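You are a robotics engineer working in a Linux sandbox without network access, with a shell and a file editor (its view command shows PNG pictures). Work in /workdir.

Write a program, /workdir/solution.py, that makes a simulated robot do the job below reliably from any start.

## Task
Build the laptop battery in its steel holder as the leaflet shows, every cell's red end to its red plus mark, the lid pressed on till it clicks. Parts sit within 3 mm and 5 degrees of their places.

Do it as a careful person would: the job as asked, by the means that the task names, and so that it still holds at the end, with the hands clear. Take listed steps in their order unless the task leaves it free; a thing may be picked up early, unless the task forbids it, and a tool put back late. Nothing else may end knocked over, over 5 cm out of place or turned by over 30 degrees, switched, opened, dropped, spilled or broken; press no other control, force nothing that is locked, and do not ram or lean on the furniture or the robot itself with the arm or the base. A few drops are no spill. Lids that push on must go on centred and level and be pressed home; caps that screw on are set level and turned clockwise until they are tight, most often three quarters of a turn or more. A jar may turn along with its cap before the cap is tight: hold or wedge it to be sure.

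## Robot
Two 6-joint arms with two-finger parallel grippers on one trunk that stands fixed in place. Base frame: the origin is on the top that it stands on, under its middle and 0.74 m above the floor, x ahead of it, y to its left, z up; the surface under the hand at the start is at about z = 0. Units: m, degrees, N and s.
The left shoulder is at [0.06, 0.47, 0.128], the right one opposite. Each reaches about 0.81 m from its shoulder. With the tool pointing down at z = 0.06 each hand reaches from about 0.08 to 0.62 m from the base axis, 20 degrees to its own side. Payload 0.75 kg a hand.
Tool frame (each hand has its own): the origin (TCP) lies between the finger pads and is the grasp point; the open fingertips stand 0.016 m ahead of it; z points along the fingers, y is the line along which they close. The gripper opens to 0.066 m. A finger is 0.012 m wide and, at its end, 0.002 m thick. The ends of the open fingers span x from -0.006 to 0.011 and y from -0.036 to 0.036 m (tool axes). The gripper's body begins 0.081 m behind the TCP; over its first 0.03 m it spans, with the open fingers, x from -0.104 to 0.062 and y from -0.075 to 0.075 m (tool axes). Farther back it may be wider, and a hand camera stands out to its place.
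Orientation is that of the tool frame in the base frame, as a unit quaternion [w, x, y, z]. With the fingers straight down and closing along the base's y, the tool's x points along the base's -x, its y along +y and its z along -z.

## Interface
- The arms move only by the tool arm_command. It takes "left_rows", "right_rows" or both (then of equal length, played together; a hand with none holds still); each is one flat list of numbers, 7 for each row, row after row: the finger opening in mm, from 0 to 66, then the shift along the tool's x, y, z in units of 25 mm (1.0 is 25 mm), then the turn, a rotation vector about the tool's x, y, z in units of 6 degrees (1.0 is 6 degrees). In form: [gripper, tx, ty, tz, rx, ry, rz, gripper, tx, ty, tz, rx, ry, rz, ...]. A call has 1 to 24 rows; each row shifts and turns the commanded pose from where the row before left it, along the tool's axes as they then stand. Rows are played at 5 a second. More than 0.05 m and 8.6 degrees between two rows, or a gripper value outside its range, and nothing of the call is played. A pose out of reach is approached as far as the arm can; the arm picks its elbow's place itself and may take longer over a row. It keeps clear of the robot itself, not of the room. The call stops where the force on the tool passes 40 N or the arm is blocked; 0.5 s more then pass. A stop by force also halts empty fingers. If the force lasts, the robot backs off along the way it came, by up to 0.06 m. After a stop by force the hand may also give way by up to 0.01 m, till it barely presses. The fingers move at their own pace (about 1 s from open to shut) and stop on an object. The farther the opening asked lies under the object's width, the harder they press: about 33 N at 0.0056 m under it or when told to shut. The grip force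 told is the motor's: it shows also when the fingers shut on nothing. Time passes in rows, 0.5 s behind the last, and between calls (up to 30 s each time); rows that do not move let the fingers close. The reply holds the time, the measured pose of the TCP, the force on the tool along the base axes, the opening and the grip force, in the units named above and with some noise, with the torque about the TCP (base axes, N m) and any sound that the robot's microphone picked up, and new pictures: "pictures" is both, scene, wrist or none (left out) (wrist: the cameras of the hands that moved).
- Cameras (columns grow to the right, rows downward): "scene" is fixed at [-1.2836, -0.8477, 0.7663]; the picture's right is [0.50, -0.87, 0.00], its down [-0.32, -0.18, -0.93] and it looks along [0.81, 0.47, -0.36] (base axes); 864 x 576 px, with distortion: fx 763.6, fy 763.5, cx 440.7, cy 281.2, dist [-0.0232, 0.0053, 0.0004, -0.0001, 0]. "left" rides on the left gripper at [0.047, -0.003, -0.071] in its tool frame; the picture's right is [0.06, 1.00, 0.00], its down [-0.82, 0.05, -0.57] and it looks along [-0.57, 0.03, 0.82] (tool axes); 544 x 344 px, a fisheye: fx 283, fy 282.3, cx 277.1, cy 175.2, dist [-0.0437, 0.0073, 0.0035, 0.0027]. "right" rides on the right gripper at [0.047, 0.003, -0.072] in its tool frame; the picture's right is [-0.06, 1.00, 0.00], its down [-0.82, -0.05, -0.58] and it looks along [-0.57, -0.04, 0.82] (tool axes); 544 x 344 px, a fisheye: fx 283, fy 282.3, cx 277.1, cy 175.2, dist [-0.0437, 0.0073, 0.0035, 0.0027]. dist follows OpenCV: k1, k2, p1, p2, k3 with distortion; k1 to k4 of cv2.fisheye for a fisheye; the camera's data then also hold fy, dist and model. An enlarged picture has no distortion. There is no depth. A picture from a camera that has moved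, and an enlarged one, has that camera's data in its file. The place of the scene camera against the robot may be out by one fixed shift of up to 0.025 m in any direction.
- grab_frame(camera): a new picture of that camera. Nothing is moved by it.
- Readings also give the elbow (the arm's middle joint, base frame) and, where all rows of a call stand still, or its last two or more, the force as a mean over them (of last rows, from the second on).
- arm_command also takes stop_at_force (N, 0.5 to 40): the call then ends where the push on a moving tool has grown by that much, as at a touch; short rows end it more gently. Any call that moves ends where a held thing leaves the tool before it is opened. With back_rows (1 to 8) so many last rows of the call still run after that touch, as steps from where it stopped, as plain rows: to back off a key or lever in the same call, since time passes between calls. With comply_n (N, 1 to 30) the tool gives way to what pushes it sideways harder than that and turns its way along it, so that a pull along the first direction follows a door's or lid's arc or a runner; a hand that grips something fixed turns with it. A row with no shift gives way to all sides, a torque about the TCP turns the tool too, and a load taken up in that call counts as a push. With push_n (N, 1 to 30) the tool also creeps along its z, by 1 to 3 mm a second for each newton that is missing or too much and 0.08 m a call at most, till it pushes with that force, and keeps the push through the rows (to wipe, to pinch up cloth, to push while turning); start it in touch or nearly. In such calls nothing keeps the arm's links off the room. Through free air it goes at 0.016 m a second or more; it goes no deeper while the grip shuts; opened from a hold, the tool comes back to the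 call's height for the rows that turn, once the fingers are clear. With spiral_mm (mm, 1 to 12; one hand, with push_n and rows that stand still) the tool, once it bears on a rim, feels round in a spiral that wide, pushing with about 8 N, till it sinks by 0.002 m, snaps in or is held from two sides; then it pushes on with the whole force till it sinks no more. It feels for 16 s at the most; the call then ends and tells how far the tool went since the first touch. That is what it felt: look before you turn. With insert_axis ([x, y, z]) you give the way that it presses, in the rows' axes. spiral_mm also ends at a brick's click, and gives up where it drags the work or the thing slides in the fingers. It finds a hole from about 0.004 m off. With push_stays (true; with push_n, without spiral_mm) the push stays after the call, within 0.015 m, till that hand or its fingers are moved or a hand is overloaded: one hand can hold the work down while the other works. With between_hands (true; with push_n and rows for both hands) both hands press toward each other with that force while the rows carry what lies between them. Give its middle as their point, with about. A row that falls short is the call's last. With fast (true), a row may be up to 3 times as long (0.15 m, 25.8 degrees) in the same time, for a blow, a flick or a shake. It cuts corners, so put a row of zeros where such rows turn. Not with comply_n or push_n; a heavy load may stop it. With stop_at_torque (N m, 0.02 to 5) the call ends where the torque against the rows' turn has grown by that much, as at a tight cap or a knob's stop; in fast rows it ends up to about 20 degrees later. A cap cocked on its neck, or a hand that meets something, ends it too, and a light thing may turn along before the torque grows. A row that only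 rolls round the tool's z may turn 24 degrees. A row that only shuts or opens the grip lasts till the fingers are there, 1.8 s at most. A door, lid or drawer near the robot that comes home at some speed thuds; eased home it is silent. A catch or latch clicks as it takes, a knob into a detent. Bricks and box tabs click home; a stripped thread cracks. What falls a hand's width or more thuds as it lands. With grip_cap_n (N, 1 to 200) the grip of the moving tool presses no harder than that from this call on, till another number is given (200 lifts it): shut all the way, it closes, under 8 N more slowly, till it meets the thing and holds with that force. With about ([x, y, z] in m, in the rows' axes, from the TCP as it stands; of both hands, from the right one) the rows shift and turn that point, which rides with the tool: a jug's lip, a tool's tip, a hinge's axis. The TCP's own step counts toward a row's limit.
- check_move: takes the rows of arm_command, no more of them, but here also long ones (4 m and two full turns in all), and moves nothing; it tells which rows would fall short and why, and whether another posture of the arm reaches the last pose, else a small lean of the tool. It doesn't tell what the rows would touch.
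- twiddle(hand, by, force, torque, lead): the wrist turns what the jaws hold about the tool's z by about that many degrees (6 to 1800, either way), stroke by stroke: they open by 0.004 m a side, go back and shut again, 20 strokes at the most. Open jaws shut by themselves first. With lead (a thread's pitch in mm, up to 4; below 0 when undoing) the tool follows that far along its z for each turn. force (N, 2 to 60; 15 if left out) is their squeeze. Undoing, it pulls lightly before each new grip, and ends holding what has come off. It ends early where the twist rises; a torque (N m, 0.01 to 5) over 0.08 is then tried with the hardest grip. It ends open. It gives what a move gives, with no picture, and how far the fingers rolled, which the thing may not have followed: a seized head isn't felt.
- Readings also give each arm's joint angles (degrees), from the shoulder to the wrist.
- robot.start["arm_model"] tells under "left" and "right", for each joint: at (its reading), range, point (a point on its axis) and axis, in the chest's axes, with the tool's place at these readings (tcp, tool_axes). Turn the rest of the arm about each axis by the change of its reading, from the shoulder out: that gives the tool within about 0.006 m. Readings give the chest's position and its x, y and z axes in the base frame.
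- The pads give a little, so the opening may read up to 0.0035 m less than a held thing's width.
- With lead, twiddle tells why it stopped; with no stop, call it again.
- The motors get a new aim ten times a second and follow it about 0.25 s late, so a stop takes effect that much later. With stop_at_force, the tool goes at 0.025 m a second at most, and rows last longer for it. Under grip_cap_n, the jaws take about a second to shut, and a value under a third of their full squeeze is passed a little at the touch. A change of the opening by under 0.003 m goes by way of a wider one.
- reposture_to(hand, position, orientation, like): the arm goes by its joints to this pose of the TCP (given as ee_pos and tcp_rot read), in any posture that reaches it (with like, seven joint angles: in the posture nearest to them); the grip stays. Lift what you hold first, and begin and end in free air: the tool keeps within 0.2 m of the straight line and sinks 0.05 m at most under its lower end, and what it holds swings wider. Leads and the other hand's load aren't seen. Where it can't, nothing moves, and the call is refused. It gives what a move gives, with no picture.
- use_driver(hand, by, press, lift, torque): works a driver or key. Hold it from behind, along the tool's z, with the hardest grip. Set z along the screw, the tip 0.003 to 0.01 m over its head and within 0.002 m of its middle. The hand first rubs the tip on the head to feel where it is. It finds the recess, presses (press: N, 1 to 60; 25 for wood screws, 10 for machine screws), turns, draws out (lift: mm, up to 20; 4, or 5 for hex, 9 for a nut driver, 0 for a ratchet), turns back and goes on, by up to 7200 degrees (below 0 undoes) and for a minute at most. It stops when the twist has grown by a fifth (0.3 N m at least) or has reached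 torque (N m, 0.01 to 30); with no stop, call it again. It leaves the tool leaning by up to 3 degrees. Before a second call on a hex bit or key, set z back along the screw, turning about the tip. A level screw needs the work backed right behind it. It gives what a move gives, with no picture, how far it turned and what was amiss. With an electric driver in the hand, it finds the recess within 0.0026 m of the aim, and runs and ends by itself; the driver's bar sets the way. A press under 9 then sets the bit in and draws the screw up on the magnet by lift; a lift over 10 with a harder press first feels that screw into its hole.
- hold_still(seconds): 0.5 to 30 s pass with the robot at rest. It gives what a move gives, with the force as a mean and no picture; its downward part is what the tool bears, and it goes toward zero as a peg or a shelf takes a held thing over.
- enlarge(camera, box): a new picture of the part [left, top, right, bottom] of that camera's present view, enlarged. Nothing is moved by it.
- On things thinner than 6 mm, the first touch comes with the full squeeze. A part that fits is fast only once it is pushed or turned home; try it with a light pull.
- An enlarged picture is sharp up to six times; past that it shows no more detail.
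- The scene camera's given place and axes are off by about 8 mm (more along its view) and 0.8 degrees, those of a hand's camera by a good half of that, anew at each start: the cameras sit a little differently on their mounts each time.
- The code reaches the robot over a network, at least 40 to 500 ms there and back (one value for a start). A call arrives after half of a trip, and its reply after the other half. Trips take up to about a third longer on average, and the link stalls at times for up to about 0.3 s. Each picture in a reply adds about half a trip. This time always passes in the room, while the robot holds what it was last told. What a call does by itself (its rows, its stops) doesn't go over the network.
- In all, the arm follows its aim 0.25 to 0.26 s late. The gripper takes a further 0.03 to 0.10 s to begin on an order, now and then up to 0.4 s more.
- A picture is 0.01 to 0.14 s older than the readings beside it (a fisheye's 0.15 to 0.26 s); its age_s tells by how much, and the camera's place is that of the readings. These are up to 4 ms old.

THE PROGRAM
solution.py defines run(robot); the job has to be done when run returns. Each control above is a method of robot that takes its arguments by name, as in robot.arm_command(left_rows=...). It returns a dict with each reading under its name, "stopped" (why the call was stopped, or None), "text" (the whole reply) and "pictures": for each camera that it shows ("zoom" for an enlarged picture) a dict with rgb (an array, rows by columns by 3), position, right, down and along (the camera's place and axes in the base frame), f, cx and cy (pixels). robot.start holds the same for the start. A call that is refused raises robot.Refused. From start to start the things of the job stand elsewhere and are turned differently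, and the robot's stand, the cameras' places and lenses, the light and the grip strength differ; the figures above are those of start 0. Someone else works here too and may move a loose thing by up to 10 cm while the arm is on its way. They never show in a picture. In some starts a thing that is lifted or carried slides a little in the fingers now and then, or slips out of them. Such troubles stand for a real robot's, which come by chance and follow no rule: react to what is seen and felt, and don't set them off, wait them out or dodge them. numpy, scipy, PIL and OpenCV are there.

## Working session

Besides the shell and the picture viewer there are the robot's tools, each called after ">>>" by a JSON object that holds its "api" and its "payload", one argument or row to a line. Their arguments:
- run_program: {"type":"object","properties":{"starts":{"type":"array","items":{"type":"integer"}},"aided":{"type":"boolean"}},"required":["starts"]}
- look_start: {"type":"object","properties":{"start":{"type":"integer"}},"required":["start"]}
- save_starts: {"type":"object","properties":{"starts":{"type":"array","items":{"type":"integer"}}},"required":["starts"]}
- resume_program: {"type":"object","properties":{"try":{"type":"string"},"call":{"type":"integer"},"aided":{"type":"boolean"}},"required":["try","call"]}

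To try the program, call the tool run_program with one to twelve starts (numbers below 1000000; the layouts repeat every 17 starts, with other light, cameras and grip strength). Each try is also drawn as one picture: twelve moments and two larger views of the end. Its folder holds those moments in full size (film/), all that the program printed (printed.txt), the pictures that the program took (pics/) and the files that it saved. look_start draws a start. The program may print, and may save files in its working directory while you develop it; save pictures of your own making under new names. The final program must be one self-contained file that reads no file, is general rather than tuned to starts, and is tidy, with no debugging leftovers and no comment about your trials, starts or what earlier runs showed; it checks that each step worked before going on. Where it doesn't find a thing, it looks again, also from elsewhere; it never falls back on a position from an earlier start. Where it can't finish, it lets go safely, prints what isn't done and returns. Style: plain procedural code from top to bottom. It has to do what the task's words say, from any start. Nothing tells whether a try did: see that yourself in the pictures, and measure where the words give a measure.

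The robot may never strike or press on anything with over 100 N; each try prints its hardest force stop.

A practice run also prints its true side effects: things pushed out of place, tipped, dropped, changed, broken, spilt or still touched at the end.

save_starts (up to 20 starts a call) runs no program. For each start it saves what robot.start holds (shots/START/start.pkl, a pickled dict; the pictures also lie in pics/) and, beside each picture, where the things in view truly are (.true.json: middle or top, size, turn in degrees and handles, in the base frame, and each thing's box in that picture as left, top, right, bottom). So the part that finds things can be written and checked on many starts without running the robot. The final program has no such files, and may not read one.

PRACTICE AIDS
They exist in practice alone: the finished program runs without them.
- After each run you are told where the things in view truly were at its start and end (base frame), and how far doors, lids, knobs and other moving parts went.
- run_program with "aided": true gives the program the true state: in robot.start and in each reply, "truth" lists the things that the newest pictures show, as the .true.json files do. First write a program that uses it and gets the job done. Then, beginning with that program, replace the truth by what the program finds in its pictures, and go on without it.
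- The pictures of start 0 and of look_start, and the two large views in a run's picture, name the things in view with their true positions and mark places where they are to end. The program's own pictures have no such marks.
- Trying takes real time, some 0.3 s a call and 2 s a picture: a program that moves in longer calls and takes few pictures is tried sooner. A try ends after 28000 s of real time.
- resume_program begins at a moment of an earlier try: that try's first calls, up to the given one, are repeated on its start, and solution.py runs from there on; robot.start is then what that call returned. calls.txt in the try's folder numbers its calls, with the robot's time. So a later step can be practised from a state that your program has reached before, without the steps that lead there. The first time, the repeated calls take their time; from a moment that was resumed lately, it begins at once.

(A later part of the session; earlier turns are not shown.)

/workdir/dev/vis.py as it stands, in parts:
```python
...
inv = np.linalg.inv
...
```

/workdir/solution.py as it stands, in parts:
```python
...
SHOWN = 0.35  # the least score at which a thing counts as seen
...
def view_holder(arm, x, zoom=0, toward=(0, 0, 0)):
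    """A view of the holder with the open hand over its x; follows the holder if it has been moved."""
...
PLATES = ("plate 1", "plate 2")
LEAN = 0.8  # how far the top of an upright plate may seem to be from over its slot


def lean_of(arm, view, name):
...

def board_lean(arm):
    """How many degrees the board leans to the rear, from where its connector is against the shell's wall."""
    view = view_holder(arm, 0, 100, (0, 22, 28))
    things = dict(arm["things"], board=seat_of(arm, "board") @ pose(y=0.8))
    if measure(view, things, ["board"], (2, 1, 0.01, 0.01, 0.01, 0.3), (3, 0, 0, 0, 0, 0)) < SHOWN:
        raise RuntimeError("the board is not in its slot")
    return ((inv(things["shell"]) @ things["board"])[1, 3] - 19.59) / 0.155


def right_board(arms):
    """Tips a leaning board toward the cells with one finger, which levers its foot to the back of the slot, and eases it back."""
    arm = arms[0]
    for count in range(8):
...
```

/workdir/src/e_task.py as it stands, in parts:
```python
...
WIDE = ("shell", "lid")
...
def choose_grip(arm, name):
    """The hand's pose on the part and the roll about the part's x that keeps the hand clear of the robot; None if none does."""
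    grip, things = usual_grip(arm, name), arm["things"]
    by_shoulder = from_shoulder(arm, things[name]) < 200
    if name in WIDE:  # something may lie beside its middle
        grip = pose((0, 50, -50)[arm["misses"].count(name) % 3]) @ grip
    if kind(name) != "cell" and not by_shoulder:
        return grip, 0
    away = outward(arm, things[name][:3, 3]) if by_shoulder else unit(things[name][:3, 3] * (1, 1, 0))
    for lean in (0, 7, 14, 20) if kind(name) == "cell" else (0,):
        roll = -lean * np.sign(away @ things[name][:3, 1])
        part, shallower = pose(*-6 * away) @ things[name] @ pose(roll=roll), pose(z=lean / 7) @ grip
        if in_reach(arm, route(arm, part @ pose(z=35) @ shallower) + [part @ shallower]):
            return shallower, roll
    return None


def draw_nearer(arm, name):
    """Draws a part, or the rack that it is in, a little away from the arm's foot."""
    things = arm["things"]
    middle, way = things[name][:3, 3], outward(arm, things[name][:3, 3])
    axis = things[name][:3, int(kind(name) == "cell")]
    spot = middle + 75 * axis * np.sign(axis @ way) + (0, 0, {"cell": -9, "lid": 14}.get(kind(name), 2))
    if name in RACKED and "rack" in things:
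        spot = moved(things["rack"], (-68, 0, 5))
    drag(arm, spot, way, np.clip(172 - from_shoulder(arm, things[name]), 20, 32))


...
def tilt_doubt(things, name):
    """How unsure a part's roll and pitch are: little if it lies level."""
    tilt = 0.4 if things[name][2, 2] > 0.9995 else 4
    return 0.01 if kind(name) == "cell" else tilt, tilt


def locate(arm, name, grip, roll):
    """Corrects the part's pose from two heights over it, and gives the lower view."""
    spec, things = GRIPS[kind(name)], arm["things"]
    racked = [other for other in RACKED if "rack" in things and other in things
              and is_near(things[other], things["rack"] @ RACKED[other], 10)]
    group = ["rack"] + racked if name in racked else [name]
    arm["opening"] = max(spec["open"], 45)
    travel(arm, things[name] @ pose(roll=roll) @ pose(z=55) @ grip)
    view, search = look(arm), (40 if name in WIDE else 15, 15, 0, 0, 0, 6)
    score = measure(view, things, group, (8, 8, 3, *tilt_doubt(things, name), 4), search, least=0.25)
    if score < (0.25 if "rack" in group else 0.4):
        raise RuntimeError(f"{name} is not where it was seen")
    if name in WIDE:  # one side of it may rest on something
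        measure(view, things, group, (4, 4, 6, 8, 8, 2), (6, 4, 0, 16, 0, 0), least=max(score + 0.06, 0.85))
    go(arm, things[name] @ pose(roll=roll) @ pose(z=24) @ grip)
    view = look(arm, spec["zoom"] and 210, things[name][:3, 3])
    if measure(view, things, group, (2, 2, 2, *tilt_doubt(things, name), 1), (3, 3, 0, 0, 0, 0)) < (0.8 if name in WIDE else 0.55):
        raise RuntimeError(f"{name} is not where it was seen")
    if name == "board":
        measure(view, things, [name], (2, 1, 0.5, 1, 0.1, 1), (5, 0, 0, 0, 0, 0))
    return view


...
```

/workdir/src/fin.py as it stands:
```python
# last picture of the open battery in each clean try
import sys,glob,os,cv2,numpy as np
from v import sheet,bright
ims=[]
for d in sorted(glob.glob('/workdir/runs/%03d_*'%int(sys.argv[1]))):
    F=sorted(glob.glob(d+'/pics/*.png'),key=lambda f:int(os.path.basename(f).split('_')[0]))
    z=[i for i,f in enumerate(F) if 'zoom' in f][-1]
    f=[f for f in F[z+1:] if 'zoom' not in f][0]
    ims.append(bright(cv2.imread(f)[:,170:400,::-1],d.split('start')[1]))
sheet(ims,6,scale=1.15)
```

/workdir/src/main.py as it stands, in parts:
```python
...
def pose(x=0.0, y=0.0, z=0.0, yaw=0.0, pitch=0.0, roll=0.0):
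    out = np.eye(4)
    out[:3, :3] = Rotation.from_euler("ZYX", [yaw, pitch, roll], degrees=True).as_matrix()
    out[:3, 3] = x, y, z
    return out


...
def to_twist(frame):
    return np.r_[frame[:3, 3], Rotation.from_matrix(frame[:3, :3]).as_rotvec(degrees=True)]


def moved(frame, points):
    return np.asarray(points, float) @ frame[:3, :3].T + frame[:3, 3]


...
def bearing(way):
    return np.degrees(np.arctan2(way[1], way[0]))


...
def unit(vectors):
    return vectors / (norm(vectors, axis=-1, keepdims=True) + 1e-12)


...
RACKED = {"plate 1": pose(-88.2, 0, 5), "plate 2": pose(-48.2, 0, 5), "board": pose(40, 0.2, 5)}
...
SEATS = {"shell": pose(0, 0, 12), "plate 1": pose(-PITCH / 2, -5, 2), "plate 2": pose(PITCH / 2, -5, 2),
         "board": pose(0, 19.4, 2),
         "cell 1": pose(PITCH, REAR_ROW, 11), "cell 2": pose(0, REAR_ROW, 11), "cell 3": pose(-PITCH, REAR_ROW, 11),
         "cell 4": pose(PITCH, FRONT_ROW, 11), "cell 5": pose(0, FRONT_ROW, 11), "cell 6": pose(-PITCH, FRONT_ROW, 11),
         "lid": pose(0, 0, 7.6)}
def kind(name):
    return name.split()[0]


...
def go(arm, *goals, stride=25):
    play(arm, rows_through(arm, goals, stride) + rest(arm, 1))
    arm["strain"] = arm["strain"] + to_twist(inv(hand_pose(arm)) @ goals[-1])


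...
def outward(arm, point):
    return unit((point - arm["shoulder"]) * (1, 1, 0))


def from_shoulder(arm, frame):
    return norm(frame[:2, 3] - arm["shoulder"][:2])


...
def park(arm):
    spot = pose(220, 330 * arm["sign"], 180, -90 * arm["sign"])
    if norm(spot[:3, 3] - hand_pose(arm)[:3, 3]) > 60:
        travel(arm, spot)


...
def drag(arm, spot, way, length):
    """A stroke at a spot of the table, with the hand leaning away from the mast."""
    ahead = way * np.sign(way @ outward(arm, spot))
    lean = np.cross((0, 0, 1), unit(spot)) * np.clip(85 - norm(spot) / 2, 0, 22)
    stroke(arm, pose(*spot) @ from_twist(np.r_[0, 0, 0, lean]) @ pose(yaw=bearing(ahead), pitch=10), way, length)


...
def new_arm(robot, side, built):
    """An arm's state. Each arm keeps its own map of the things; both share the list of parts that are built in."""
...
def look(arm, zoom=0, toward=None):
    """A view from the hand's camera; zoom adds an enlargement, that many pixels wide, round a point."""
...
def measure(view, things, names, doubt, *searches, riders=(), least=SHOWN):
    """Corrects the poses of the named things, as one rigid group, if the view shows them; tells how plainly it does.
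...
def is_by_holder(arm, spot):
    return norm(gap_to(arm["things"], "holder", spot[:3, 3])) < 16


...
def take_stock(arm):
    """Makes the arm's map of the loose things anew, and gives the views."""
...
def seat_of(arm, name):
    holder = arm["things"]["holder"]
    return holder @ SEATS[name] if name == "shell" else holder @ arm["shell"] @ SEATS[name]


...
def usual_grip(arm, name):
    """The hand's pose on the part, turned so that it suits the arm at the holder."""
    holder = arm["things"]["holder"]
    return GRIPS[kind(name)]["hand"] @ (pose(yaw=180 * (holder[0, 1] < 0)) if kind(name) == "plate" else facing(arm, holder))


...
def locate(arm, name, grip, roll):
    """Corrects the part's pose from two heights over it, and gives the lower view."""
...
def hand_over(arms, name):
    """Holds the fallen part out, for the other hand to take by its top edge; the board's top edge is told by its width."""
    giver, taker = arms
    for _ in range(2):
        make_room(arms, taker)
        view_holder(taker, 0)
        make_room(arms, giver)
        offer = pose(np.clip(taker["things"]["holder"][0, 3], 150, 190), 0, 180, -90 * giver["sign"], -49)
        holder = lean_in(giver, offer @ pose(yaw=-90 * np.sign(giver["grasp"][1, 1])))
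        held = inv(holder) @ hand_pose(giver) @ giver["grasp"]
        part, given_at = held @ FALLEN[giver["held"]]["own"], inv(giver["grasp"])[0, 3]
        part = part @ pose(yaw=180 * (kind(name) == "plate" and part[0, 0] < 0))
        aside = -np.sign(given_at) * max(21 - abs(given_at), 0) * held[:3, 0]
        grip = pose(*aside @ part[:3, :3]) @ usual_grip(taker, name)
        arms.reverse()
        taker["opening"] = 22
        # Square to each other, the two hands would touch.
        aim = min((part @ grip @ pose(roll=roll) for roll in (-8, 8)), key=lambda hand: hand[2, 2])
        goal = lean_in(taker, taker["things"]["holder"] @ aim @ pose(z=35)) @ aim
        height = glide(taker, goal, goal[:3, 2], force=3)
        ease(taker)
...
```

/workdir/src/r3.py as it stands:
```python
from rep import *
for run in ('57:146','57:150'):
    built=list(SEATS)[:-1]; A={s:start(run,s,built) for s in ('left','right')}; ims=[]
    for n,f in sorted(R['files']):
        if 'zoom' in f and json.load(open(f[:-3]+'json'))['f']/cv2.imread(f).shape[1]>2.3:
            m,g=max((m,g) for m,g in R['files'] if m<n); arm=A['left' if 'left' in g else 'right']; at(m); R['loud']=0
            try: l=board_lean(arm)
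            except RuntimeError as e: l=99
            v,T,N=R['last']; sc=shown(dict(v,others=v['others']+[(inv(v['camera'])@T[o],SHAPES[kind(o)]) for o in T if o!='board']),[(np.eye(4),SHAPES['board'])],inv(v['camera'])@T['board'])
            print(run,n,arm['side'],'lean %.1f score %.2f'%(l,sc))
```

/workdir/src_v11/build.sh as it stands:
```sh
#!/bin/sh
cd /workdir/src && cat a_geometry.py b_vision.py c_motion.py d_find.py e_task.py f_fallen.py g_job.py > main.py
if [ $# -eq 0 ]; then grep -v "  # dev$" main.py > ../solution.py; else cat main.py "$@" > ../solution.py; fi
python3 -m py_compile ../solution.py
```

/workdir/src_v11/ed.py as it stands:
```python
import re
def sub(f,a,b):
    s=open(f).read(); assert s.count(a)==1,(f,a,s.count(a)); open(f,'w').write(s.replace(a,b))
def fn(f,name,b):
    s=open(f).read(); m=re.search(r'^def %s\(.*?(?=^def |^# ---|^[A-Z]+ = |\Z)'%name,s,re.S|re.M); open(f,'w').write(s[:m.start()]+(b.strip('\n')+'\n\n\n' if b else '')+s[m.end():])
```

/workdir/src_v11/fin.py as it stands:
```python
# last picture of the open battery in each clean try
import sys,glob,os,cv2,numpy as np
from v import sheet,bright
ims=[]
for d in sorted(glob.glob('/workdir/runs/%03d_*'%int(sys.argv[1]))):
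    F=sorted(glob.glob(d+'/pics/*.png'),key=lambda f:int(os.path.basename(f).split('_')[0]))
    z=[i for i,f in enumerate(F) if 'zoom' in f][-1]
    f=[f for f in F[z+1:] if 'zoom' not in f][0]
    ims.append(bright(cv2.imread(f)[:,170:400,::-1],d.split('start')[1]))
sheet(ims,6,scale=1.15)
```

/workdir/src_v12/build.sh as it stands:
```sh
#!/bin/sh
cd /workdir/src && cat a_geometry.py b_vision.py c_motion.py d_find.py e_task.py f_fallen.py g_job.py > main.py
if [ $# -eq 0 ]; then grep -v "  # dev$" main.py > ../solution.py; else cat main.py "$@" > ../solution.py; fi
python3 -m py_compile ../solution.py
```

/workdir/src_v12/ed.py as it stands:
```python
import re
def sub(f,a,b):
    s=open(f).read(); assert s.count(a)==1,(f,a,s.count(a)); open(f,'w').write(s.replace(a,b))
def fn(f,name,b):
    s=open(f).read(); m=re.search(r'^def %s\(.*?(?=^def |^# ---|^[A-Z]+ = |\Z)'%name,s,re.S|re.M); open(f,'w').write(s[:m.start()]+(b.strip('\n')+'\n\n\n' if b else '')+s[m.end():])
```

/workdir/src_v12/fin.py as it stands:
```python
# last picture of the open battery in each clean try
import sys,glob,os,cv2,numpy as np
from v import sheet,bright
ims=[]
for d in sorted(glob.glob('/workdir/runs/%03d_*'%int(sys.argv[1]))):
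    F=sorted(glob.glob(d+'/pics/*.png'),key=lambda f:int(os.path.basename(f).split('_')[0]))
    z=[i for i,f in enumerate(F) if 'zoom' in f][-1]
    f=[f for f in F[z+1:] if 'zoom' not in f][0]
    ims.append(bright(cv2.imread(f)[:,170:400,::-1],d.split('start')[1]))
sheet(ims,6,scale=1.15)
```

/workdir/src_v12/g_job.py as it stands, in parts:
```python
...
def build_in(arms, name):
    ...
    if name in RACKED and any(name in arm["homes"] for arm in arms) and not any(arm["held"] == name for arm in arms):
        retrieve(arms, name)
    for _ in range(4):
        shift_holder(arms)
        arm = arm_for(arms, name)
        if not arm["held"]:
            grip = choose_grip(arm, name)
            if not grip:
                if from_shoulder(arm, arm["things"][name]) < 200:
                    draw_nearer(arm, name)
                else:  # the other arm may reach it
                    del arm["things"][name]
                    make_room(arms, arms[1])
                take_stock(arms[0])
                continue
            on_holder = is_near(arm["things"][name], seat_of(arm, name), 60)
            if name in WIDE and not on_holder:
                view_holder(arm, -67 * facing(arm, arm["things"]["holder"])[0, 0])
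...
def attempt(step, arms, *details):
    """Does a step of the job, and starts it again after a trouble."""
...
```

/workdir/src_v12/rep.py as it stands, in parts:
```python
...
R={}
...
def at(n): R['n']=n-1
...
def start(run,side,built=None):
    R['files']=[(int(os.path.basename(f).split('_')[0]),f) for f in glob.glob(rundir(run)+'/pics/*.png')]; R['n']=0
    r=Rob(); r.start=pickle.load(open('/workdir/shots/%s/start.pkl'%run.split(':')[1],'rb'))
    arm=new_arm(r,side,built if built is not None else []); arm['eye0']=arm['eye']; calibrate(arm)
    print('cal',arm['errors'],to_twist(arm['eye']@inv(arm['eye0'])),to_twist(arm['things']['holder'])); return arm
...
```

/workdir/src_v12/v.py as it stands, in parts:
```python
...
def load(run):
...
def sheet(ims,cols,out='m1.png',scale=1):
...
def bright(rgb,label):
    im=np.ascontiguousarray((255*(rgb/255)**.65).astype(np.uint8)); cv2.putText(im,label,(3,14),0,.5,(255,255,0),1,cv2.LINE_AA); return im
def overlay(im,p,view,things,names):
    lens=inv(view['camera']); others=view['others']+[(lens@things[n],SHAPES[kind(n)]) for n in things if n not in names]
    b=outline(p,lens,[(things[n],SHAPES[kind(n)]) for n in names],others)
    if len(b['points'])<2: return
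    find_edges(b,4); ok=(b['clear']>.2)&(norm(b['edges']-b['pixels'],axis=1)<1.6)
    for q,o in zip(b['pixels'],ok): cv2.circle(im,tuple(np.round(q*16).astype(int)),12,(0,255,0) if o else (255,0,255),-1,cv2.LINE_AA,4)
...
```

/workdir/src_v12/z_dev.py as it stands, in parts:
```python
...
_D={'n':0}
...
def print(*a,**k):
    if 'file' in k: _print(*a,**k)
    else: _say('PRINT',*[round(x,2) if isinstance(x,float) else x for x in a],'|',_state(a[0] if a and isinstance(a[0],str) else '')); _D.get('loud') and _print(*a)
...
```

```bash
cd /workdir && cp -r src src_v13 && cd src && cat > r4.py <<'E'
from rep import *
import time
built=list(SEATS)[:8]; arm=start('63:155','left',built); R['loud']=1
for n in built: arm['things'][n]=seat_of(arm,n)
import re
fs=sorted(n for n,f in R['files'] if 'zoom' in f)[-5:]
allf=sorted(n for n,f in R['files'])
for z in fs:
    i=allf.index(z); at(allf[i-7]); R['loud']=0; take_stock(arm); R['loud']=1
    T=arm['things']; print({k:to_twist(v).round(1).tolist() for k,v in T.items() if k in('cell 5','cell 6')})
    t=time.process_time()
    try: locate(arm,'cell 5',usual_grip(arm,'cell 5'),0)
    except RuntimeError as e: print(e)
    c=T['cell 5']; print('->',c[:3,3],'yaw',bearing(c[:,0]),'tilt',np.degrees(np.arcsin(c[2,0])),'roll',np.degrees(np.arcsin(c[2,1])),time.process_time()-t)
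E
python r4.py 2>&1 | tail -30; grep -n "rest on something" *.py | grep -v "clean\|main"
```

```text
cal [ 0.09  0.33  0.19 -3.34 -0.94 -0.13] [-0.89  3.45  2.03  0.31  0.57 -0.57] [ 132.79    2.39    0.     -0.     -0.   -100.34]
{'cell 5': [148.8, 146.6, 13.3, -0.0, 0.0, 76.0], 'cell 6': [92.3, 336.8, 13.7, 0.0, 0.0, -8.1]}
681 measure cell 5 1 0.88 [-3.2  1.   0.1 -0.   0.   0.8]
684 measure cell 5 1 0.52 [ 0.6 -0.1  2.  -0.  -0.  -1. ]
cell 5 is not where it was seen
-> [147.27 144.32  15.39] yaw 75.81765838837305 tilt 0.00782730425260202 roll 5.7723221170212633e-05 0.19909063299999996
{'cell 5': [148.8, 146.5, 13.3, 0.0, -0.0, 76.0], 'cell 6': [92.6, 336.6, 13.7, 0.0, 0.0, -8.3]}
702 measure cell 5 1 0.86 [-2.9  0.8 -0.1  0.   0.   1.5]
705 measure cell 5 1 0.50 [ 0.2  0.4  2.   0.  -0.  -1.3]
cell 5 is not where it was seen
-> [146.92 144.24  15.14] yaw 76.20413168616335 tilt 0.008022822924765045 roll 9.814501214232e-05 0.2067553379999998
{'cell 5': [149.0, 146.4, 13.4, -0.0, 0.0, 76.0], 'cell 6': [92.1, 336.5, 14.0, -0.0, -0.0, -8.5]}
723 measure cell 5 1 0.87 [-3.2  1.3  0.2 -0.   0.   1. ]
726 measure cell 5 1 0.50 [ 0.6 -0.   2.1  0.  -0.  -0.7]
cell 5 is not where it was seen
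-> [147.07 144.23  15.75] yaw 76.26697672624378 tilt 0.011030610840347368 roll 9.314013244978534e-05 0.23898196500000068
{'cell 5': [148.8, 146.4, 13.3, -0.0, 0.0, 76.0], 'cell 6': [92.0, 336.3, 14.0, -0.0, -0.0, -8.3]}
744 measure cell 5 1 0.87 [-3.2  1.1  0.4 -0.   0.   1.3]
747 measure cell 5 1 0.49 [ 0.7 -0.   1.8 -0.   0.  -1.5]
cell 5 is not where it was seen
-> [147.13 144.26  15.57] yaw 75.8340198526952 tilt -0.01655163436821552 roll -0.00023292162038765423 0.22779683599999956
{'cell 5': [148.8, 146.7, 13.3, 0.0, -0.0, 76.0], 'cell 6': [92.6, 336.7, 13.6, 0.0, 0.0, -8.1]}
764 measure cell 5 1 0.88 [-3.4  1.  -0.  -0.   0.   1.3]
768 measure cell 5 1 0.52 [ 0.6  0.1  2.2  0.  -0.  -1.3]
cell 5 is not where it was seen
-> [147.06 144.2   15.5 ] yaw 75.96871456841096 tilt 0.006914271755124719 roll 5.7248559718205044e-05 0.2310096460000004
e_task.py:119:    if name in WIDE:  # one side of it may rest on something
```

```bash
cd /workdir/src && python - <<'E'
from ed import *
sub('e_task.py','''    if measure(view, things, group, (2, 2, 2, *tilt_doubt(things, name), 1), (3, 3, 0, 0, 0, 0)) < (0.8 if name in WIDE else 0.55):
''','''    score = measure(view, things, group, (2, 2, 2, *tilt_doubt(things, name), 1), (3, 3, 0, 0, 0, 0))
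    if kind(name) == "cell" and score < 0.8:  # one end of it may rest on something
        score = max(score, measure(view, things, group, (6, 4, 8, 0.01, 15, 3), (9, 2, 12, 0, 30, 3), least=score + 0.1))
    if score < (0.8 if name in WIDE else 0.55):
''')
E
./build.sh && python r4.py 2>&1 | tail -30
```

```text
cal [ 0.09  0.33  0.19 -3.34 -0.94 -0.13] [-0.89  3.45  2.03  0.31  0.57 -0.57] [ 132.79    2.39    0.     -0.     -0.   -100.34]
{'cell 5': [148.8, 146.6, 13.3, -0.0, 0.0, 76.0], 'cell 6': [92.3, 336.8, 13.7, 0.0, 0.0, -8.1]}
681 measure cell 5 1 0.88 [-3.2  1.   0.1 -0.   0.   0.8]
684 measure cell 5 1 0.52 [ 0.6 -0.1  2.  -0.  -0.  -1. ]
684 measure cell 5 1 0.93 [ 1.4 -0.3  2.3 -0.  16.4  1.7]
-> [147.91 145.65  17.64] yaw 77.52580248489183 tilt -16.415255438912897 roll 0.23627586545561619 1.3803923080000002
{'cell 5': [148.8, 146.5, 13.3, 0.0, -0.0, 76.0], 'cell 6': [92.6, 336.6, 13.7, 0.0, 0.0, -8.3]}
702 measure cell 5 1 0.86 [-2.9  0.8 -0.1  0.   0.   1.5]
705 measure cell 5 1 0.50 [ 0.2  0.4  2.   0.  -0.  -1.3]
705 measure cell 5 1 0.92 [ 1.5 -0.2  2.2  0.  16.4  1.4]
-> [147.5  145.6   17.34] yaw 77.59542962476893 tilt -16.37238792389441 roll 0.19206699259722346 1.3645641410000007
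{'cell 5': [149.0, 146.4, 13.4, -0.0, 0.0, 76.0], 'cell 6': [92.1, 336.5, 14.0, -0.0, -0.0, -8.5]}
723 measure cell 5 1 0.87 [-3.2  1.3  0.2 -0.   0.   1. ]
726 measure cell 5 1 0.50 [ 0.6 -0.   2.1  0.  -0.  -0.7]
726 measure cell 5 1 0.93 [ 1.4 -0.2  2.1  0.  16.7  1.3]
-> [147.6  145.58  17.83] yaw 77.6001465835601 tilt -16.661631177851188 roll 0.18702246809170706 1.2840302250000004
{'cell 5': [148.8, 146.4, 13.3, -0.0, 0.0, 76.0], 'cell 6': [92.0, 336.3, 14.0, -0.0, -0.0, -8.3]}
744 measure cell 5 1 0.87 [-3.2  1.1  0.4 -0.   0.   1.3]
747 measure cell 5 1 0.49 [ 0.7 -0.   1.8 -0.   0.  -1.5]
747 measure cell 5 1 0.93 [ 1.5 -0.3  1.9 -0.  16.5  1.7]
-> [147.75 145.67  17.44] yaw 77.57323231514104 tilt -16.47400237534906 roll 0.241441969775798 1.3370456130000008
{'cell 5': [148.8, 146.7, 13.3, 0.0, -0.0, 76.0], 'cell 6': [92.6, 336.7, 13.6, 0.0, 0.0, -8.1]}
764 measure cell 5 1 0.88 [-3.4  1.  -0.  -0.   0.   1.3]
768 measure cell 5 1 0.52 [ 0.6  0.1  2.2  0.  -0.  -1.3]
768 measure cell 5 1 0.89 [ 1.6 -0.2  2.   0.  16.3  1.5]
-> [147.68 145.68  17.48] yaw 77.52055992261303 tilt -16.276906846390716 roll 0.2130093308026163 1.271659108999998
```

```bash
cd /workdir/src && python - <<'E'
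from ed import *
sub('e_task.py','''    go(arm, things[name] @ pose(roll=roll) @ pose(z=24) @ grip)
    view = look(arm, spec["zoom"] and 210, things[name][:3, 3])
    score = measure(view, things, group, (2, 2, 2, *tilt_doubt(things, name), 1), (3, 3, 0, 0, 0, 0))
    if kind(name) == "cell" and score < 0.8:  # one end of it may rest on something
        score = max(score, measure(view, things, group, (6, 4, 8, 0.01, 15, 3), (9, 2, 12, 0, 30, 3), least=score + 0.1))
''','''    for _ in range(2):
        go(arm, things[name] @ pose(roll=roll) @ pose(z=24) @ grip)
        view = look(arm, spec["zoom"] and 210, things[name][:3, 3])
        score = measure(view, things, group, (2, 2, 2, *tilt_doubt(things, name), 1), (3, 3, 0, 0, 0, 0))
        if kind(name) != "cell" or score > 0.8:
            break
        # One end of a cell may rest on something; the hand then tilts with it and looks again.
        if measure(view, things, group, (6, 4, 8, 0.01, 15, 3), (9, 2, 12, 0, 30, 3), least=score + 0.1) <= score + 0.1:
            break
''')
sub('e_task.py','''    by_shoulder = from_shoulder(arm, things[name]) < 200
''','''    by_shoulder = from_shoulder(arm, things[name]) < 200
    by_mast = norm(things[name][:2, 3]) < (160 if name in WIDE else 100) and not is_by_holder(arm, things[name])
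''')
sub('e_task.py','''    if kind(name) != "cell" and not by_shoulder:''','''    if kind(name) != "cell" and not by_shoulder and not by_mast:''')
fn('e_task.py','draw_nearer','''
def draw_clear(arm, name):
    """Draws a part, or the rack that it is in, a little away from the arm's foot or from the mast."""
    things = arm["things"]
    middle, distance = things[name][:3, 3], from_shoulder(arm, things[name])
    if distance < 200:
        way, length = outward(arm, middle), np.clip(172 - distance, 20, 32)
    else:
        way, length = unit(np.array([0.3, arm["sign"], 0])), 50 if name in WIDE else 25
    axis = things[name][:3, int(kind(name) == "cell")]
    spot = middle + 75 * axis * np.sign(axis @ way) + (0, 0, {"cell": -9, "lid": 14}.get(kind(name), 2))
    if name in RACKED and "rack" in things:
        spot = moved(things["rack"], (-68, 0, 5) if way @ things["rack"][:3, 0] < 0 else (30, -20, 5))
    drag(arm, spot, way, length)
''')
sub('g_job.py','''                if from_shoulder(arm, arm["things"][name]) < 200:
                    draw_nearer(arm, name)''','''                if kind(name) != "cell" or from_shoulder(arm, arm["things"][name]) < 200:
                    draw_clear(arm, name)''')
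E
cat > e26.py <<'E'
_D['max']=420
def _run(robot):
    r=robot.arm_command(left_rows=[66,0,0,0,0,0,0],right_rows=[66,0,0,0,0,0,0],pictures='wrist'); robot.start=r
    late=r['time_s']>600
    built=[]; arms=[new_arm(robot,side,built) for side in (('left','right') if late else ('right','left'))]
    for arm in arms: park(arm)
    if late: built+=list(SEATS)[:8]
    attempt(get_ready,arms,arms[0]); arms[1]['things']['holder']=arms[0]['things']['holder']
    attempt(build_in,arms,'cell 5' if late else 'shell')
E
./build.sh z_dev.py e26.py; grep -n draw_nearer *_*.py | grep -v clean
```

```text
(no output)
```

>>> {"api": "resume_program", "payload": {
  "try": "063_start160",
  "call": 89,
  "aided": true
}}

```text
start 160: the program ran to its end; ended at 472 s after 190 calls; force stops 0; side effects: none; picture: runs/065_start160/film.png
truly, at the start (base frame, m): steel battery holder middle [0.147, 0.021, 0.009], turned -71.0 degrees; lower battery shell middle [0.0, -0.171, 0.006], turned -92.0 degrees; contact plate middle [0.209, -0.161, 0.014], turned -85.0 degrees; contact plate middle [0.212, -0.201, 0.014], turned -85.0 degrees; protection board middle [0.222, -0.288, 0.013], turned -85.0 degrees; lithium cell middle [0.115, 0.313, 0.014], turned 5.0 degrees; lithium cell middle [0.119, 0.263, 0.014], turned -175.0 degrees; lithium cell middle [0.123, 0.214, 0.014], turned 5.0 degrees; lithium cell middle [0.215, 0.322, 0.014], turned 5.0 degrees; lithium cell middle [0.219, 0.272, 0.014], turned 5.0 degrees; lithium cell middle [0.223, 0.222, 0.014], turned -175.0 degrees; battery lid middle [0.125, -0.26, 0.007], turned -90.0 degrees; leaflet middle [0.411, -0.115, 0.133], turned -78.0 degrees; slotted parts rack middle [0.216, -0.249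, 0.007], turned -85.0 degrees; cell rack middle [0.169, 0.268, 0.004], turned -85.0 degrees
truly, at the end (base frame, m): steel battery holder middle [0.147, 0.021, 0.009], turned -71.0 degrees; lower battery shell middle [0.148, 0.021, 0.018], turned -71.0 degrees; contact plate middle [0.209, -0.161, 0.014], turned -85.0 degrees; contact plate middle [0.212, -0.201, 0.014], turned -85.0 degrees; protection board middle [0.222, -0.288, 0.013], turned -85.0 degrees; lithium cell middle [0.115, 0.313, 0.014], turned 5.0 degrees; lithium cell middle [0.119, 0.263, 0.014], turned -175.0 degrees; lithium cell middle [0.123, 0.214, 0.014], turned 5.0 degrees; lithium cell middle [0.215, 0.322, 0.014], turned 5.0 degrees; lithium cell middle [0.219, 0.272, 0.014], turned 5.0 degrees; lithium cell middle [0.223, 0.222, 0.014], turned -175.0 degrees; battery lid middle [0.125, -0.26, 0.007], turned -90.0 degrees; cell rack middle [0.169, 0.268, 0.004], turned -85.0 degrees; slotted parts rack middle [0.216, -0.249, 0.007], turned -85.0 degrees; leaflet middle [0.411, -0.115, 0.133], turned -78.0 degrees
```

```bash
cd /workdir && grep "PRINT\|match ('red'\|== pick\|TEXT\|glide" runs/065_start160/dev.txt | cut -c1-170 | head -30
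```

```text
26 match ('red', 'black') [(0.89, -37, -105, -93), (0.37, -2, -115, -117), (0.36, -70, -40, -57), (0.36, -75, -145, 72)] 0.7s
27 PRINT drag [ -42.69 -179.24    0.98] [ 0.29 -0.96  0.  ] 50
44 glide 15 steps h=5.0 [-0.3 -0.4  5.   0.2 -1.1 -0.2] [1.1 1.9 4.1]
79 match ('red', 'black') [(0.99, -30, -132, -93), (0.38, 7, -72, -117), (0.37, -70, -242, 72), (0.36, -35, -275, -90)] 0.6s
80 PRINT drag [ -34.96 -208.21    0.85] [ 0.29 -0.96  0.  ] 50
98 glide 16 steps h=3.9 [-0.5 -0.7  3.9 -0.3 -1.3  0. ] [0.3 0.4 6.7]
133 match ('red', 'black') [(1.03, -25, -162, -93), (0.38, 12, -100, -114), (0.36, -65, -272, 72), (0.34, -30, -20, -84)] 0.7s
135 == pick shell right roll 0 d=319 t= 395.7
156 glide 17 steps h=-0.6 [-0.1  0.3 -0.6  0.  -1.1 -0.1] [-0.4  0.8  0. ]
185 glide 22 steps h=0.1 [-0.4 -0.5  0.1 -0.6 -0.6 -0. ] [-1.1 -2.3  8.2]
190 PRINT shell seated [ 0.   0.8 -0.2  0.9 -0.2 -0. ] 0.6 | (0,1,z18,t0)
```

>>> {"api": "resume_program", "payload": {
  "try": "063_start155",
  "call": 623,
  "aided": true
}}

```text
start 155: the program ran to its end; ended at 1005 s after 34 calls; force stops 0; side effects: none; picture: runs/066_start155/film.png
truly, at the start (base frame, m): steel battery holder middle [0.138, 0.007, 0.009], turned -99.0 degrees; lower battery shell middle [-0.004, -0.28, 0.006], turned -93.0 degrees; contact plate middle [0.185, -0.191, 0.014], turned -88.0 degrees; contact plate middle [0.187, -0.231, 0.014], turned -88.0 degrees; protection board middle [0.193, -0.319, 0.013], turned -88.0 degrees; lithium cell middle [0.091, 0.339, 0.014], turned -6.0 degrees; lithium cell middle [0.085, 0.289, 0.014], turned 174.0 degrees; lithium cell middle [0.08, 0.239, 0.014], turned -6.0 degrees; lithium cell middle [0.19, 0.328, 0.014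], turned -6.0 degrees; lithium cell middle [0.185, 0.278, 0.014], turned -6.0 degrees; lithium cell middle [0.179, 0.228, 0.014], turned 174.0 degrees; battery lid middle [0.084, -0.275, 0.007], turned -89.0 degrees; leaflet middle [0.355, -0.067, 0.133], turned -87.0 degrees; cell rack middle [0.135, 0.284, 0.004], turned -96.0 degrees; slotted parts rack middle [0.189, -0.279, 0.007], turned -88.0 degrees
truly, at the end (base frame, m): steel battery holder middle [0.138, 0.007, 0.009], turned -99.0 degrees; lower battery shell middle [0.137, 0.008, 0.018], turned -99.0 degrees; contact plate middle [0.139, 0.044, 0.023], turned -99.0 degrees; contact plate middle [0.127, -0.027, 0.023], turned -99.0 degrees; protection board middle [0.159, 0.003, 0.022], turned -99.0 degrees; lithium cell middle [0.091, 0.341, 0.014], turned -7.0 degrees; lithium cell middle [0.152, 0.15, 0.018], turned 79.0 degrees; lithium cell middle [0.143, 0.007, 0.023], turned -99.0 degrees; lithium cell middle [0.11, -0.06, 0.023], turned -99.0 degrees; lithium cell middle [0.155, 0.078, 0.023], turned -99.0 degrees; lithium cell middle [0.132, -0.064, 0.023], turned -99.0 degrees; battery lid middle [0.084, -0.275, 0.007], turned -89.0 degrees; slotted parts rack middle [0.185, -0.285, 0.007], turned -88.0 degrees; leaflet middle [0.355, -0.067, 0.133], turned -87.0 degrees; cell rack middle [0.135, 0.286, 0.004], turned -97.0 degrees
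CRASH
```

```bash
cd /workdir && tail -22 runs/066_start155/dev.txt | cut -c1-170
```

```text
32 measure holder 1 0.91 [ 0.5 -0.7  0.5  0.6  0.3 -1.3] 0.1s
34 PRINT Trouble: the holder is not where it was seen | 
34 Traceback (most recent call last):
  File "solution.py", line 1744, in run
    try: _run(_Rec(robot))
         ~~~~^^^^^^^^^^^^^
  File "solution.py", line 1754, in _run
    attempt(get_ready,arms,arms[0]); arms[1]['things']['holder']=arms[0]['things']['holder']
    ~~~~~~~^^^^^^^^^^^^^^^^^^^^^^^^
  File "solution.py", line 1624, in attempt
    return step(arms, *details)
  File "solution.py", line 1635, in get_ready
    calibrate(arm)
    ~~~~~~~~~^^^^^
  File "solution.py", line 1703, in g
    b=before(*a,**k) if before else None; t=_time.process_time(); out=f(*a,**k); after(out,b,_time.process_time()-t,*a,**k); return out
                                                                      ~^^^^^^^^
  File "solution.py", line 727, in calibrate
    raise RuntimeError("the holder is not where it was seen")
RuntimeError: the holder is not where it was seen

34 END sh(-1,-1,z18,t0) pl(-1,0,z23,t0) pl(-1,-1,z23,t0) bo(1,2,z22,t7) ce(-1,-1,z23,t0) ce(-1,-1,z23,t14) ce(-1,-0,z23,t11) ce(-1,-1,z23,t0) ce ce li
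```

```bash
cd /workdir/src && python - <<'E'
from rep import *
A={s:start('63:155',s) for s in ('left','right')}
open('e27.py','w').write("_D['max']=300\nCAL=%r\n"%{s:(a['errors'].tolist(),a['eye'].tolist(),a['things']['holder'].tolist()) for s,a in A.items()}+'''
def _run(robot):
    r=robot.arm_command(left_rows=[66,0,0,0,0,0,0],right_rows=[66,0,0,0,0,0,0],pictures='wrist'); robot.start=r
    built=list(SEATS)[:8]; arms=[new_arm(robot,side,built) for side in ('left','right')]
    for arm in arms:
        e,y,h=map(np.array,CAL[arm['side']]); arm.update(errors=e,eye=y,fingers_found=True,things={'holder':h})
        arm['things'].update({n:seat_of(arm,n) for n in built})
    attempt(build_in,arms,'cell 5')
''')
E
./build.sh z_dev.py e27.py
```

```text
cal [ 0.09  0.33  0.19 -3.34 -0.94 -0.13] [-0.89  3.45  2.03  0.31  0.57 -0.57] [ 132.79    2.39    0.     -0.     -0.   -100.34]
cal [-0.15 -0.41 -0.12  3.66 -2.64 -2.23] [ 0.48 -4.35  4.43  0.41  0.04 -0.01] [137.94  15.62   0.    -0.    -0.   -98.4 ]
```

>>> {"api": "resume_program", "payload": {
  "try": "063_start155",
  "call": 623,
  "aided": true
}}

```text
start 155: the program ran to its end; ended at 1038 s after 73 calls; force stops 0; side effects: none; picture: runs/067_start155/film.png
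truly, at the start (base frame, m): steel battery holder middle [0.138, 0.007, 0.009], turned -99.0 degrees; lower battery shell middle [-0.004, -0.28, 0.006], turned -93.0 degrees; contact plate middle [0.185, -0.191, 0.014], turned -88.0 degrees; contact plate middle [0.187, -0.231, 0.014], turned -88.0 degrees; protection board middle [0.193, -0.319, 0.013], turned -88.0 degrees; lithium cell middle [0.091, 0.339, 0.014], turned -6.0 degrees; lithium cell middle [0.085, 0.289, 0.014], turned 174.0 degrees; lithium cell middle [0.08, 0.239, 0.014], turned -6.0 degrees; lithium cell middle [0.19, 0.328, 0.014], turned -6.0 degrees; lithium cell middle [0.185, 0.278, 0.014], turned -6.0 degrees; lithium cell middle [0.179, 0.228, 0.014], turned 174.0 degrees; battery lid middle [0.084, -0.275, 0.007], turned -89.0 degrees; leaflet middle [0.355, -0.067, 0.133], turned -87.0 degrees; cell rack middle [0.135, 0.284, 0.004], turned -96.0 degrees; slotted parts rack middle [0.189, -0.279, 0.007], turned -88.0 degrees
truly, at the end (base frame, m): steel battery holder middle [0.138, 0.007, 0.009], turned -99.0 degrees; lower battery shell middle [0.137, 0.007, 0.018], turned -99.0 degrees; contact plate middle [0.137, 0.044, 0.023], turned -99.0 degrees; contact plate middle [0.126, -0.027, 0.023], turned -100.0 degrees; protection board middle [0.159, 0.003, 0.022], turned -99.0 degrees; lithium cell middle [0.091, 0.341, 0.014], turned -7.0 degrees; lithium cell middle [0.122, 0.01, 0.023], turned -99.0 degrees; lithium cell middle [0.143, 0.007, 0.023], turned -99.0 degrees; lithium cell middle [0.11, -0.061, 0.023], turned -99.0 degrees; lithium cell middle [0.154, 0.078, 0.023], turned -99.0 degrees; lithium cell middle [0.131, -0.064, 0.023], turned -99.0 degrees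; battery lid middle [0.084, -0.275, 0.007], turned -89.0 degrees; slotted parts rack middle [0.185, -0.285, 0.007], turned -88.0 degrees; leaflet middle [0.355, -0.067, 0.133], turned -87.0 degrees; cell rack middle [0.135, 0.286, 0.004], turned -97.0 degrees
```

```bash
cd /workdir/src && ./build.sh && sed "s/('57:146','57:150')/('63:156',)/" r3.py > r5.py && python r5.py; python fin.py 63
```

```text
cal [ 0.04 -0.04  0.1   0.83 -0.22  2.36] [ 4.83 -7.01 -3.5  -0.19  0.31  0.36] [142.75   7.66   0.     0.     0.   -76.15]
cal [-0.03 -0.22  0.2   1.73 -1.46  0.59] [ 2.73  0.67 -3.27 -0.31  0.66 -0.14] [137.91  14.56   0.     0.     0.   -75.55]
63:156 859 left lean 99.0 score 0.06
63:156 865 left lean 5.5 score 0.35
Traceback (most recent call last):
  File "/workdir/src/fin.py", line 8, in <module>
    f=[f for f in F[z+1:] if 'zoom' not in f][0]
      ~~~~~~~~~~~~~~~~~~~~~~~~~~~~~~~~~~~~~~~^^^
IndexError: list index out of range
```

View /workdir/pics/m1.png

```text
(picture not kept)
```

```bash
cd /workdir/src && cat fin.py; python - <<'E'
import glob,json,cv2,os
F=sorted(glob.glob('/workdir/runs/063_start156/pics/*zoom.png'),key=lambda f:int(os.path.basename(f).split('_')[0]))
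for f in F[-12:]: print(os.path.basename(f),round(json.load(open(f[:-3]+'json'))['f']/cv2.imread(f).shape[1],2))
E
sed -i "s/>2.3:/>2.0:/" r5.py; cat >> r5.py <<'E'
            im=bright(v['pictures'][-1]['rgb'],str(n)); overlay(im,v['pictures'][-1],v,T,['board']); overlay(im,v['pictures'][-1],v,T,['shell']); ims.append(im)
    sheet(ims[:6],3)
E
python r5.py
```

```text
# last picture of the open battery in each clean try
import sys,glob,os,cv2,numpy as np
from v import sheet,bright
ims=[]
for d in sorted(glob.glob('/workdir/runs/%03d_*'%int(sys.argv[1]))):
    F=sorted(glob.glob(d+'/pics/*.png'),key=lambda f:int(os.path.basename(f).split('_')[0]))
    z=[i for i,f in enumerate(F) if 'zoom' in f][-1]
    f=[f for f in F[z+1:] if 'zoom' not in f][0]
    ims.append(bright(cv2.imread(f)[:,170:400,::-1],d.split('start')[1]))
sheet(ims,6,scale=1.15)
711_zoom.png 1.11
771_zoom.png 1.06
798_zoom.png 1.17
816_zoom.png 1.17
823_zoom.png 1.12
856_zoom.png 1.11
859_zoom.png 2.38
862_zoom.png 2.28
865_zoom.png 2.37
905_zoom.png 2.27
908_zoom.png 1.01
912_zoom.png 1.01
cal [ 0.04 -0.04  0.1   0.83 -0.22  2.36] [ 4.83 -7.01 -3.5  -0.19  0.31  0.36] [142.75   7.66   0.     0.     0.   -76.15]
cal [-0.03 -0.22  0.2   1.73 -1.46  0.59] [ 2.73  0.67 -3.27 -0.31  0.66 -0.14] [137.91  14.56   0.     0.     0.   -75.55]
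63:156 859 left lean 99.0 score 0.06
63:156 862 left lean 99.0 score 0.03
63:156 865 left lean 5.9 score 0.35
63:156 905 left lean -0.4 score 0.70
```

View /workdir/pics/m1.png

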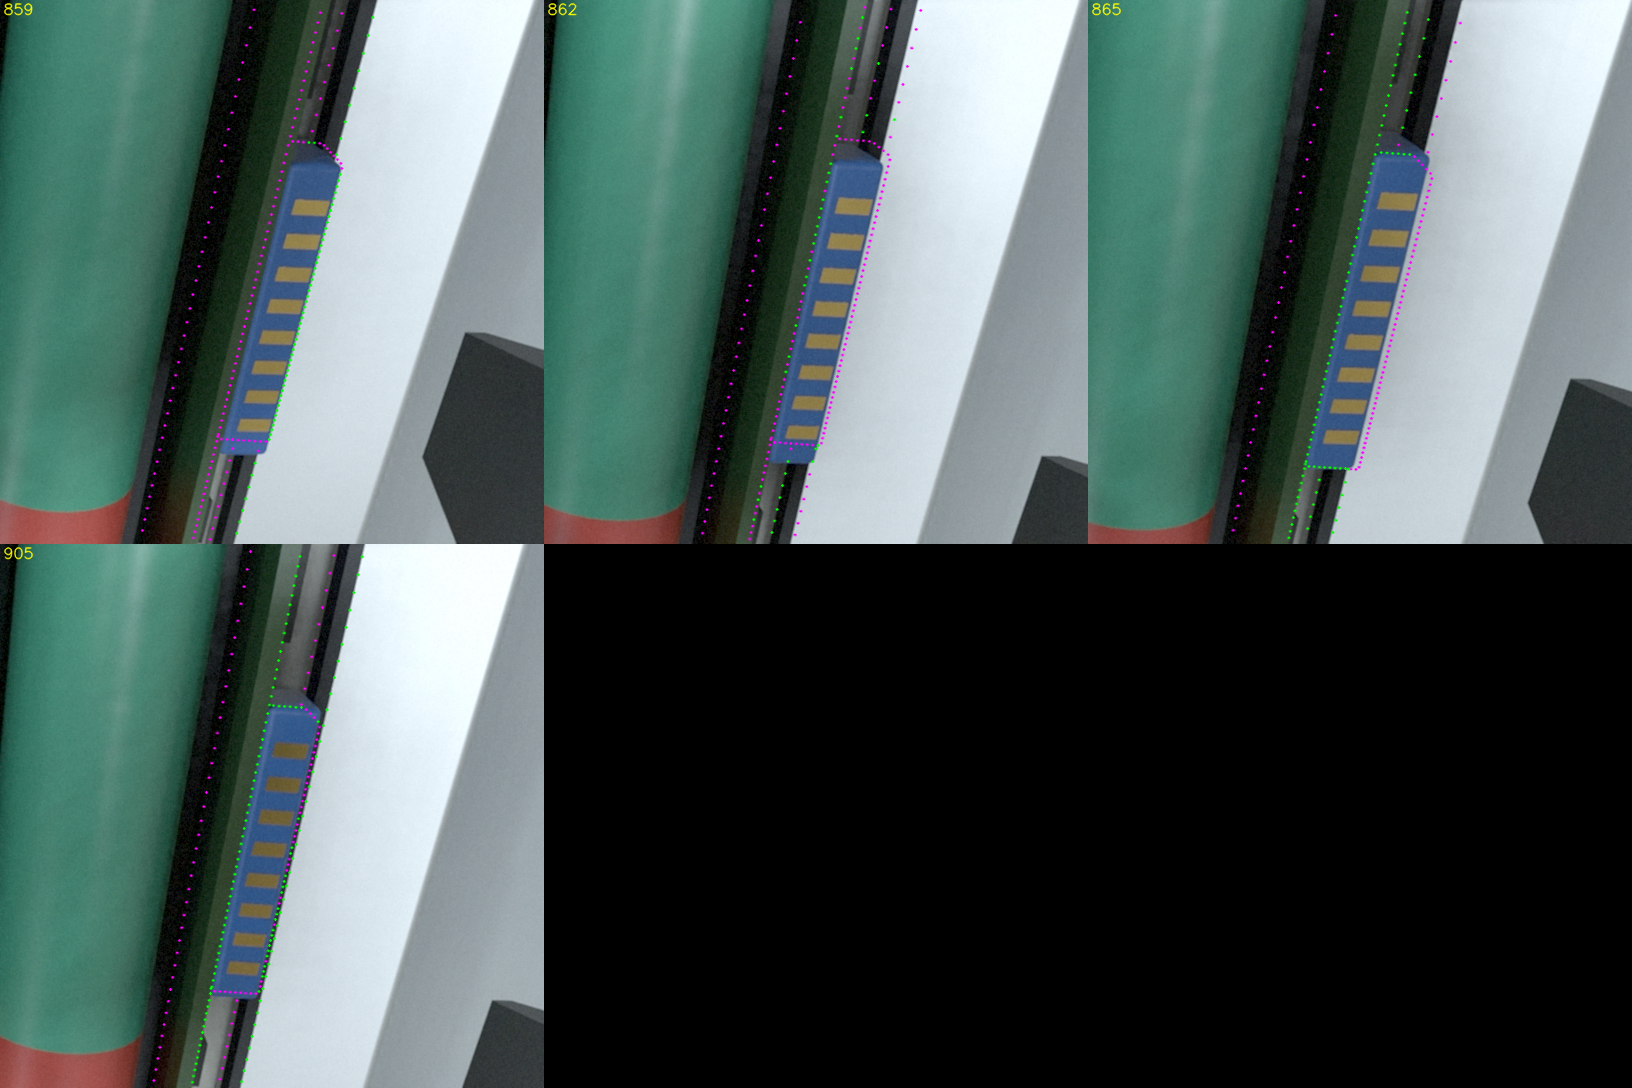

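```bash
cd /workdir/src && grep -ln "def board_lean" ?_*.py && python - <<'E'
from ed import *
import glob
f=[f for f in glob.glob('?_*.py') if 'def board_lean' in open(f).read()][0]
fn(f,'board_lean','''
def board_lean(arm):
    """How many degrees the board leans to the rear, from where its connector is against the shell's wall."""
    view = view_holder(arm, 0, 100, (0, 22, 28))
    things = dict(arm["things"], board=seat_of(arm, "board") @ pose(y=0.8))
    if measure(view, things, ["board"], (2, 1, 0.01, 0.01, 0.01, 0.3), (3, 0, 0, 0, 0, 0)) > SHOWN:
        return ((inv(things["shell"]) @ things["board"])[1, 3] - 19.59) / 0.155
    things["board"] = seat_of(arm, "board") @ pose(y=-0.5, roll=-BOARD_PLAY)
    if measure(view, things, ["board"], (2, 1, 0.5, 3, 0.01, 0.3), (3, 2, 0, 0, 0, 0)) > 0.2:
        return BOARD_PLAY
    raise RuntimeError("the board is not in its slot")
''')
sub(f,'''LEAN = 0.8  # how far the top of an upright plate may seem to be from over its slot
''','''LEAN = 0.8  # how far the top of an upright plate may seem to be from over its slot
BOARD_PLAY = 7  # how many degrees the board can lean in its slot
''')
E
./build.sh; sed -i "s/R\['loud'\]=0/R['loud']=1/" r5.py; python r5.py | grep "board\|lean"
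sed -i "s/    f=\[f for f in F\[z+1:\] if 'zoom' not in f\]\[0\]/    f=([f for f in F[z+1:] if 'zoom' not in f]+[F[z-1]])[0]/" fin.py; python fin.py 63; cp ../solution.py clean_D.py; awk 'length>140' ../solution.py | wc -l
```

```text
g_job.py
859 measure board 1 0.31 [-0. -0.  0.  0. -0. -0.]
859 measure board 1 0.48 [ 2.2 -1.4 -0.4 -5.9  0.  -0. ]
63:156 859 left lean 7.0 score 0.48
862 measure board 1 0.33 [ 0.  0.  0.  0.  0. -0.]
862 measure board 1 0.49 [ 2.5 -1.8 -0.4 -5.7 -0.   0.1]
63:156 862 left lean 7.0 score 0.49
865 measure board 1 0.35 [ 1.2  0.3  0.  -0.  -0.   0.2]
63:156 865 left lean 5.9 score 0.35
905 measure board 1 0.70 [ 0.9 -0.7 -0.  -0.   0.  -0.1]
63:156 905 left lean -0.4 score 0.70
0
```

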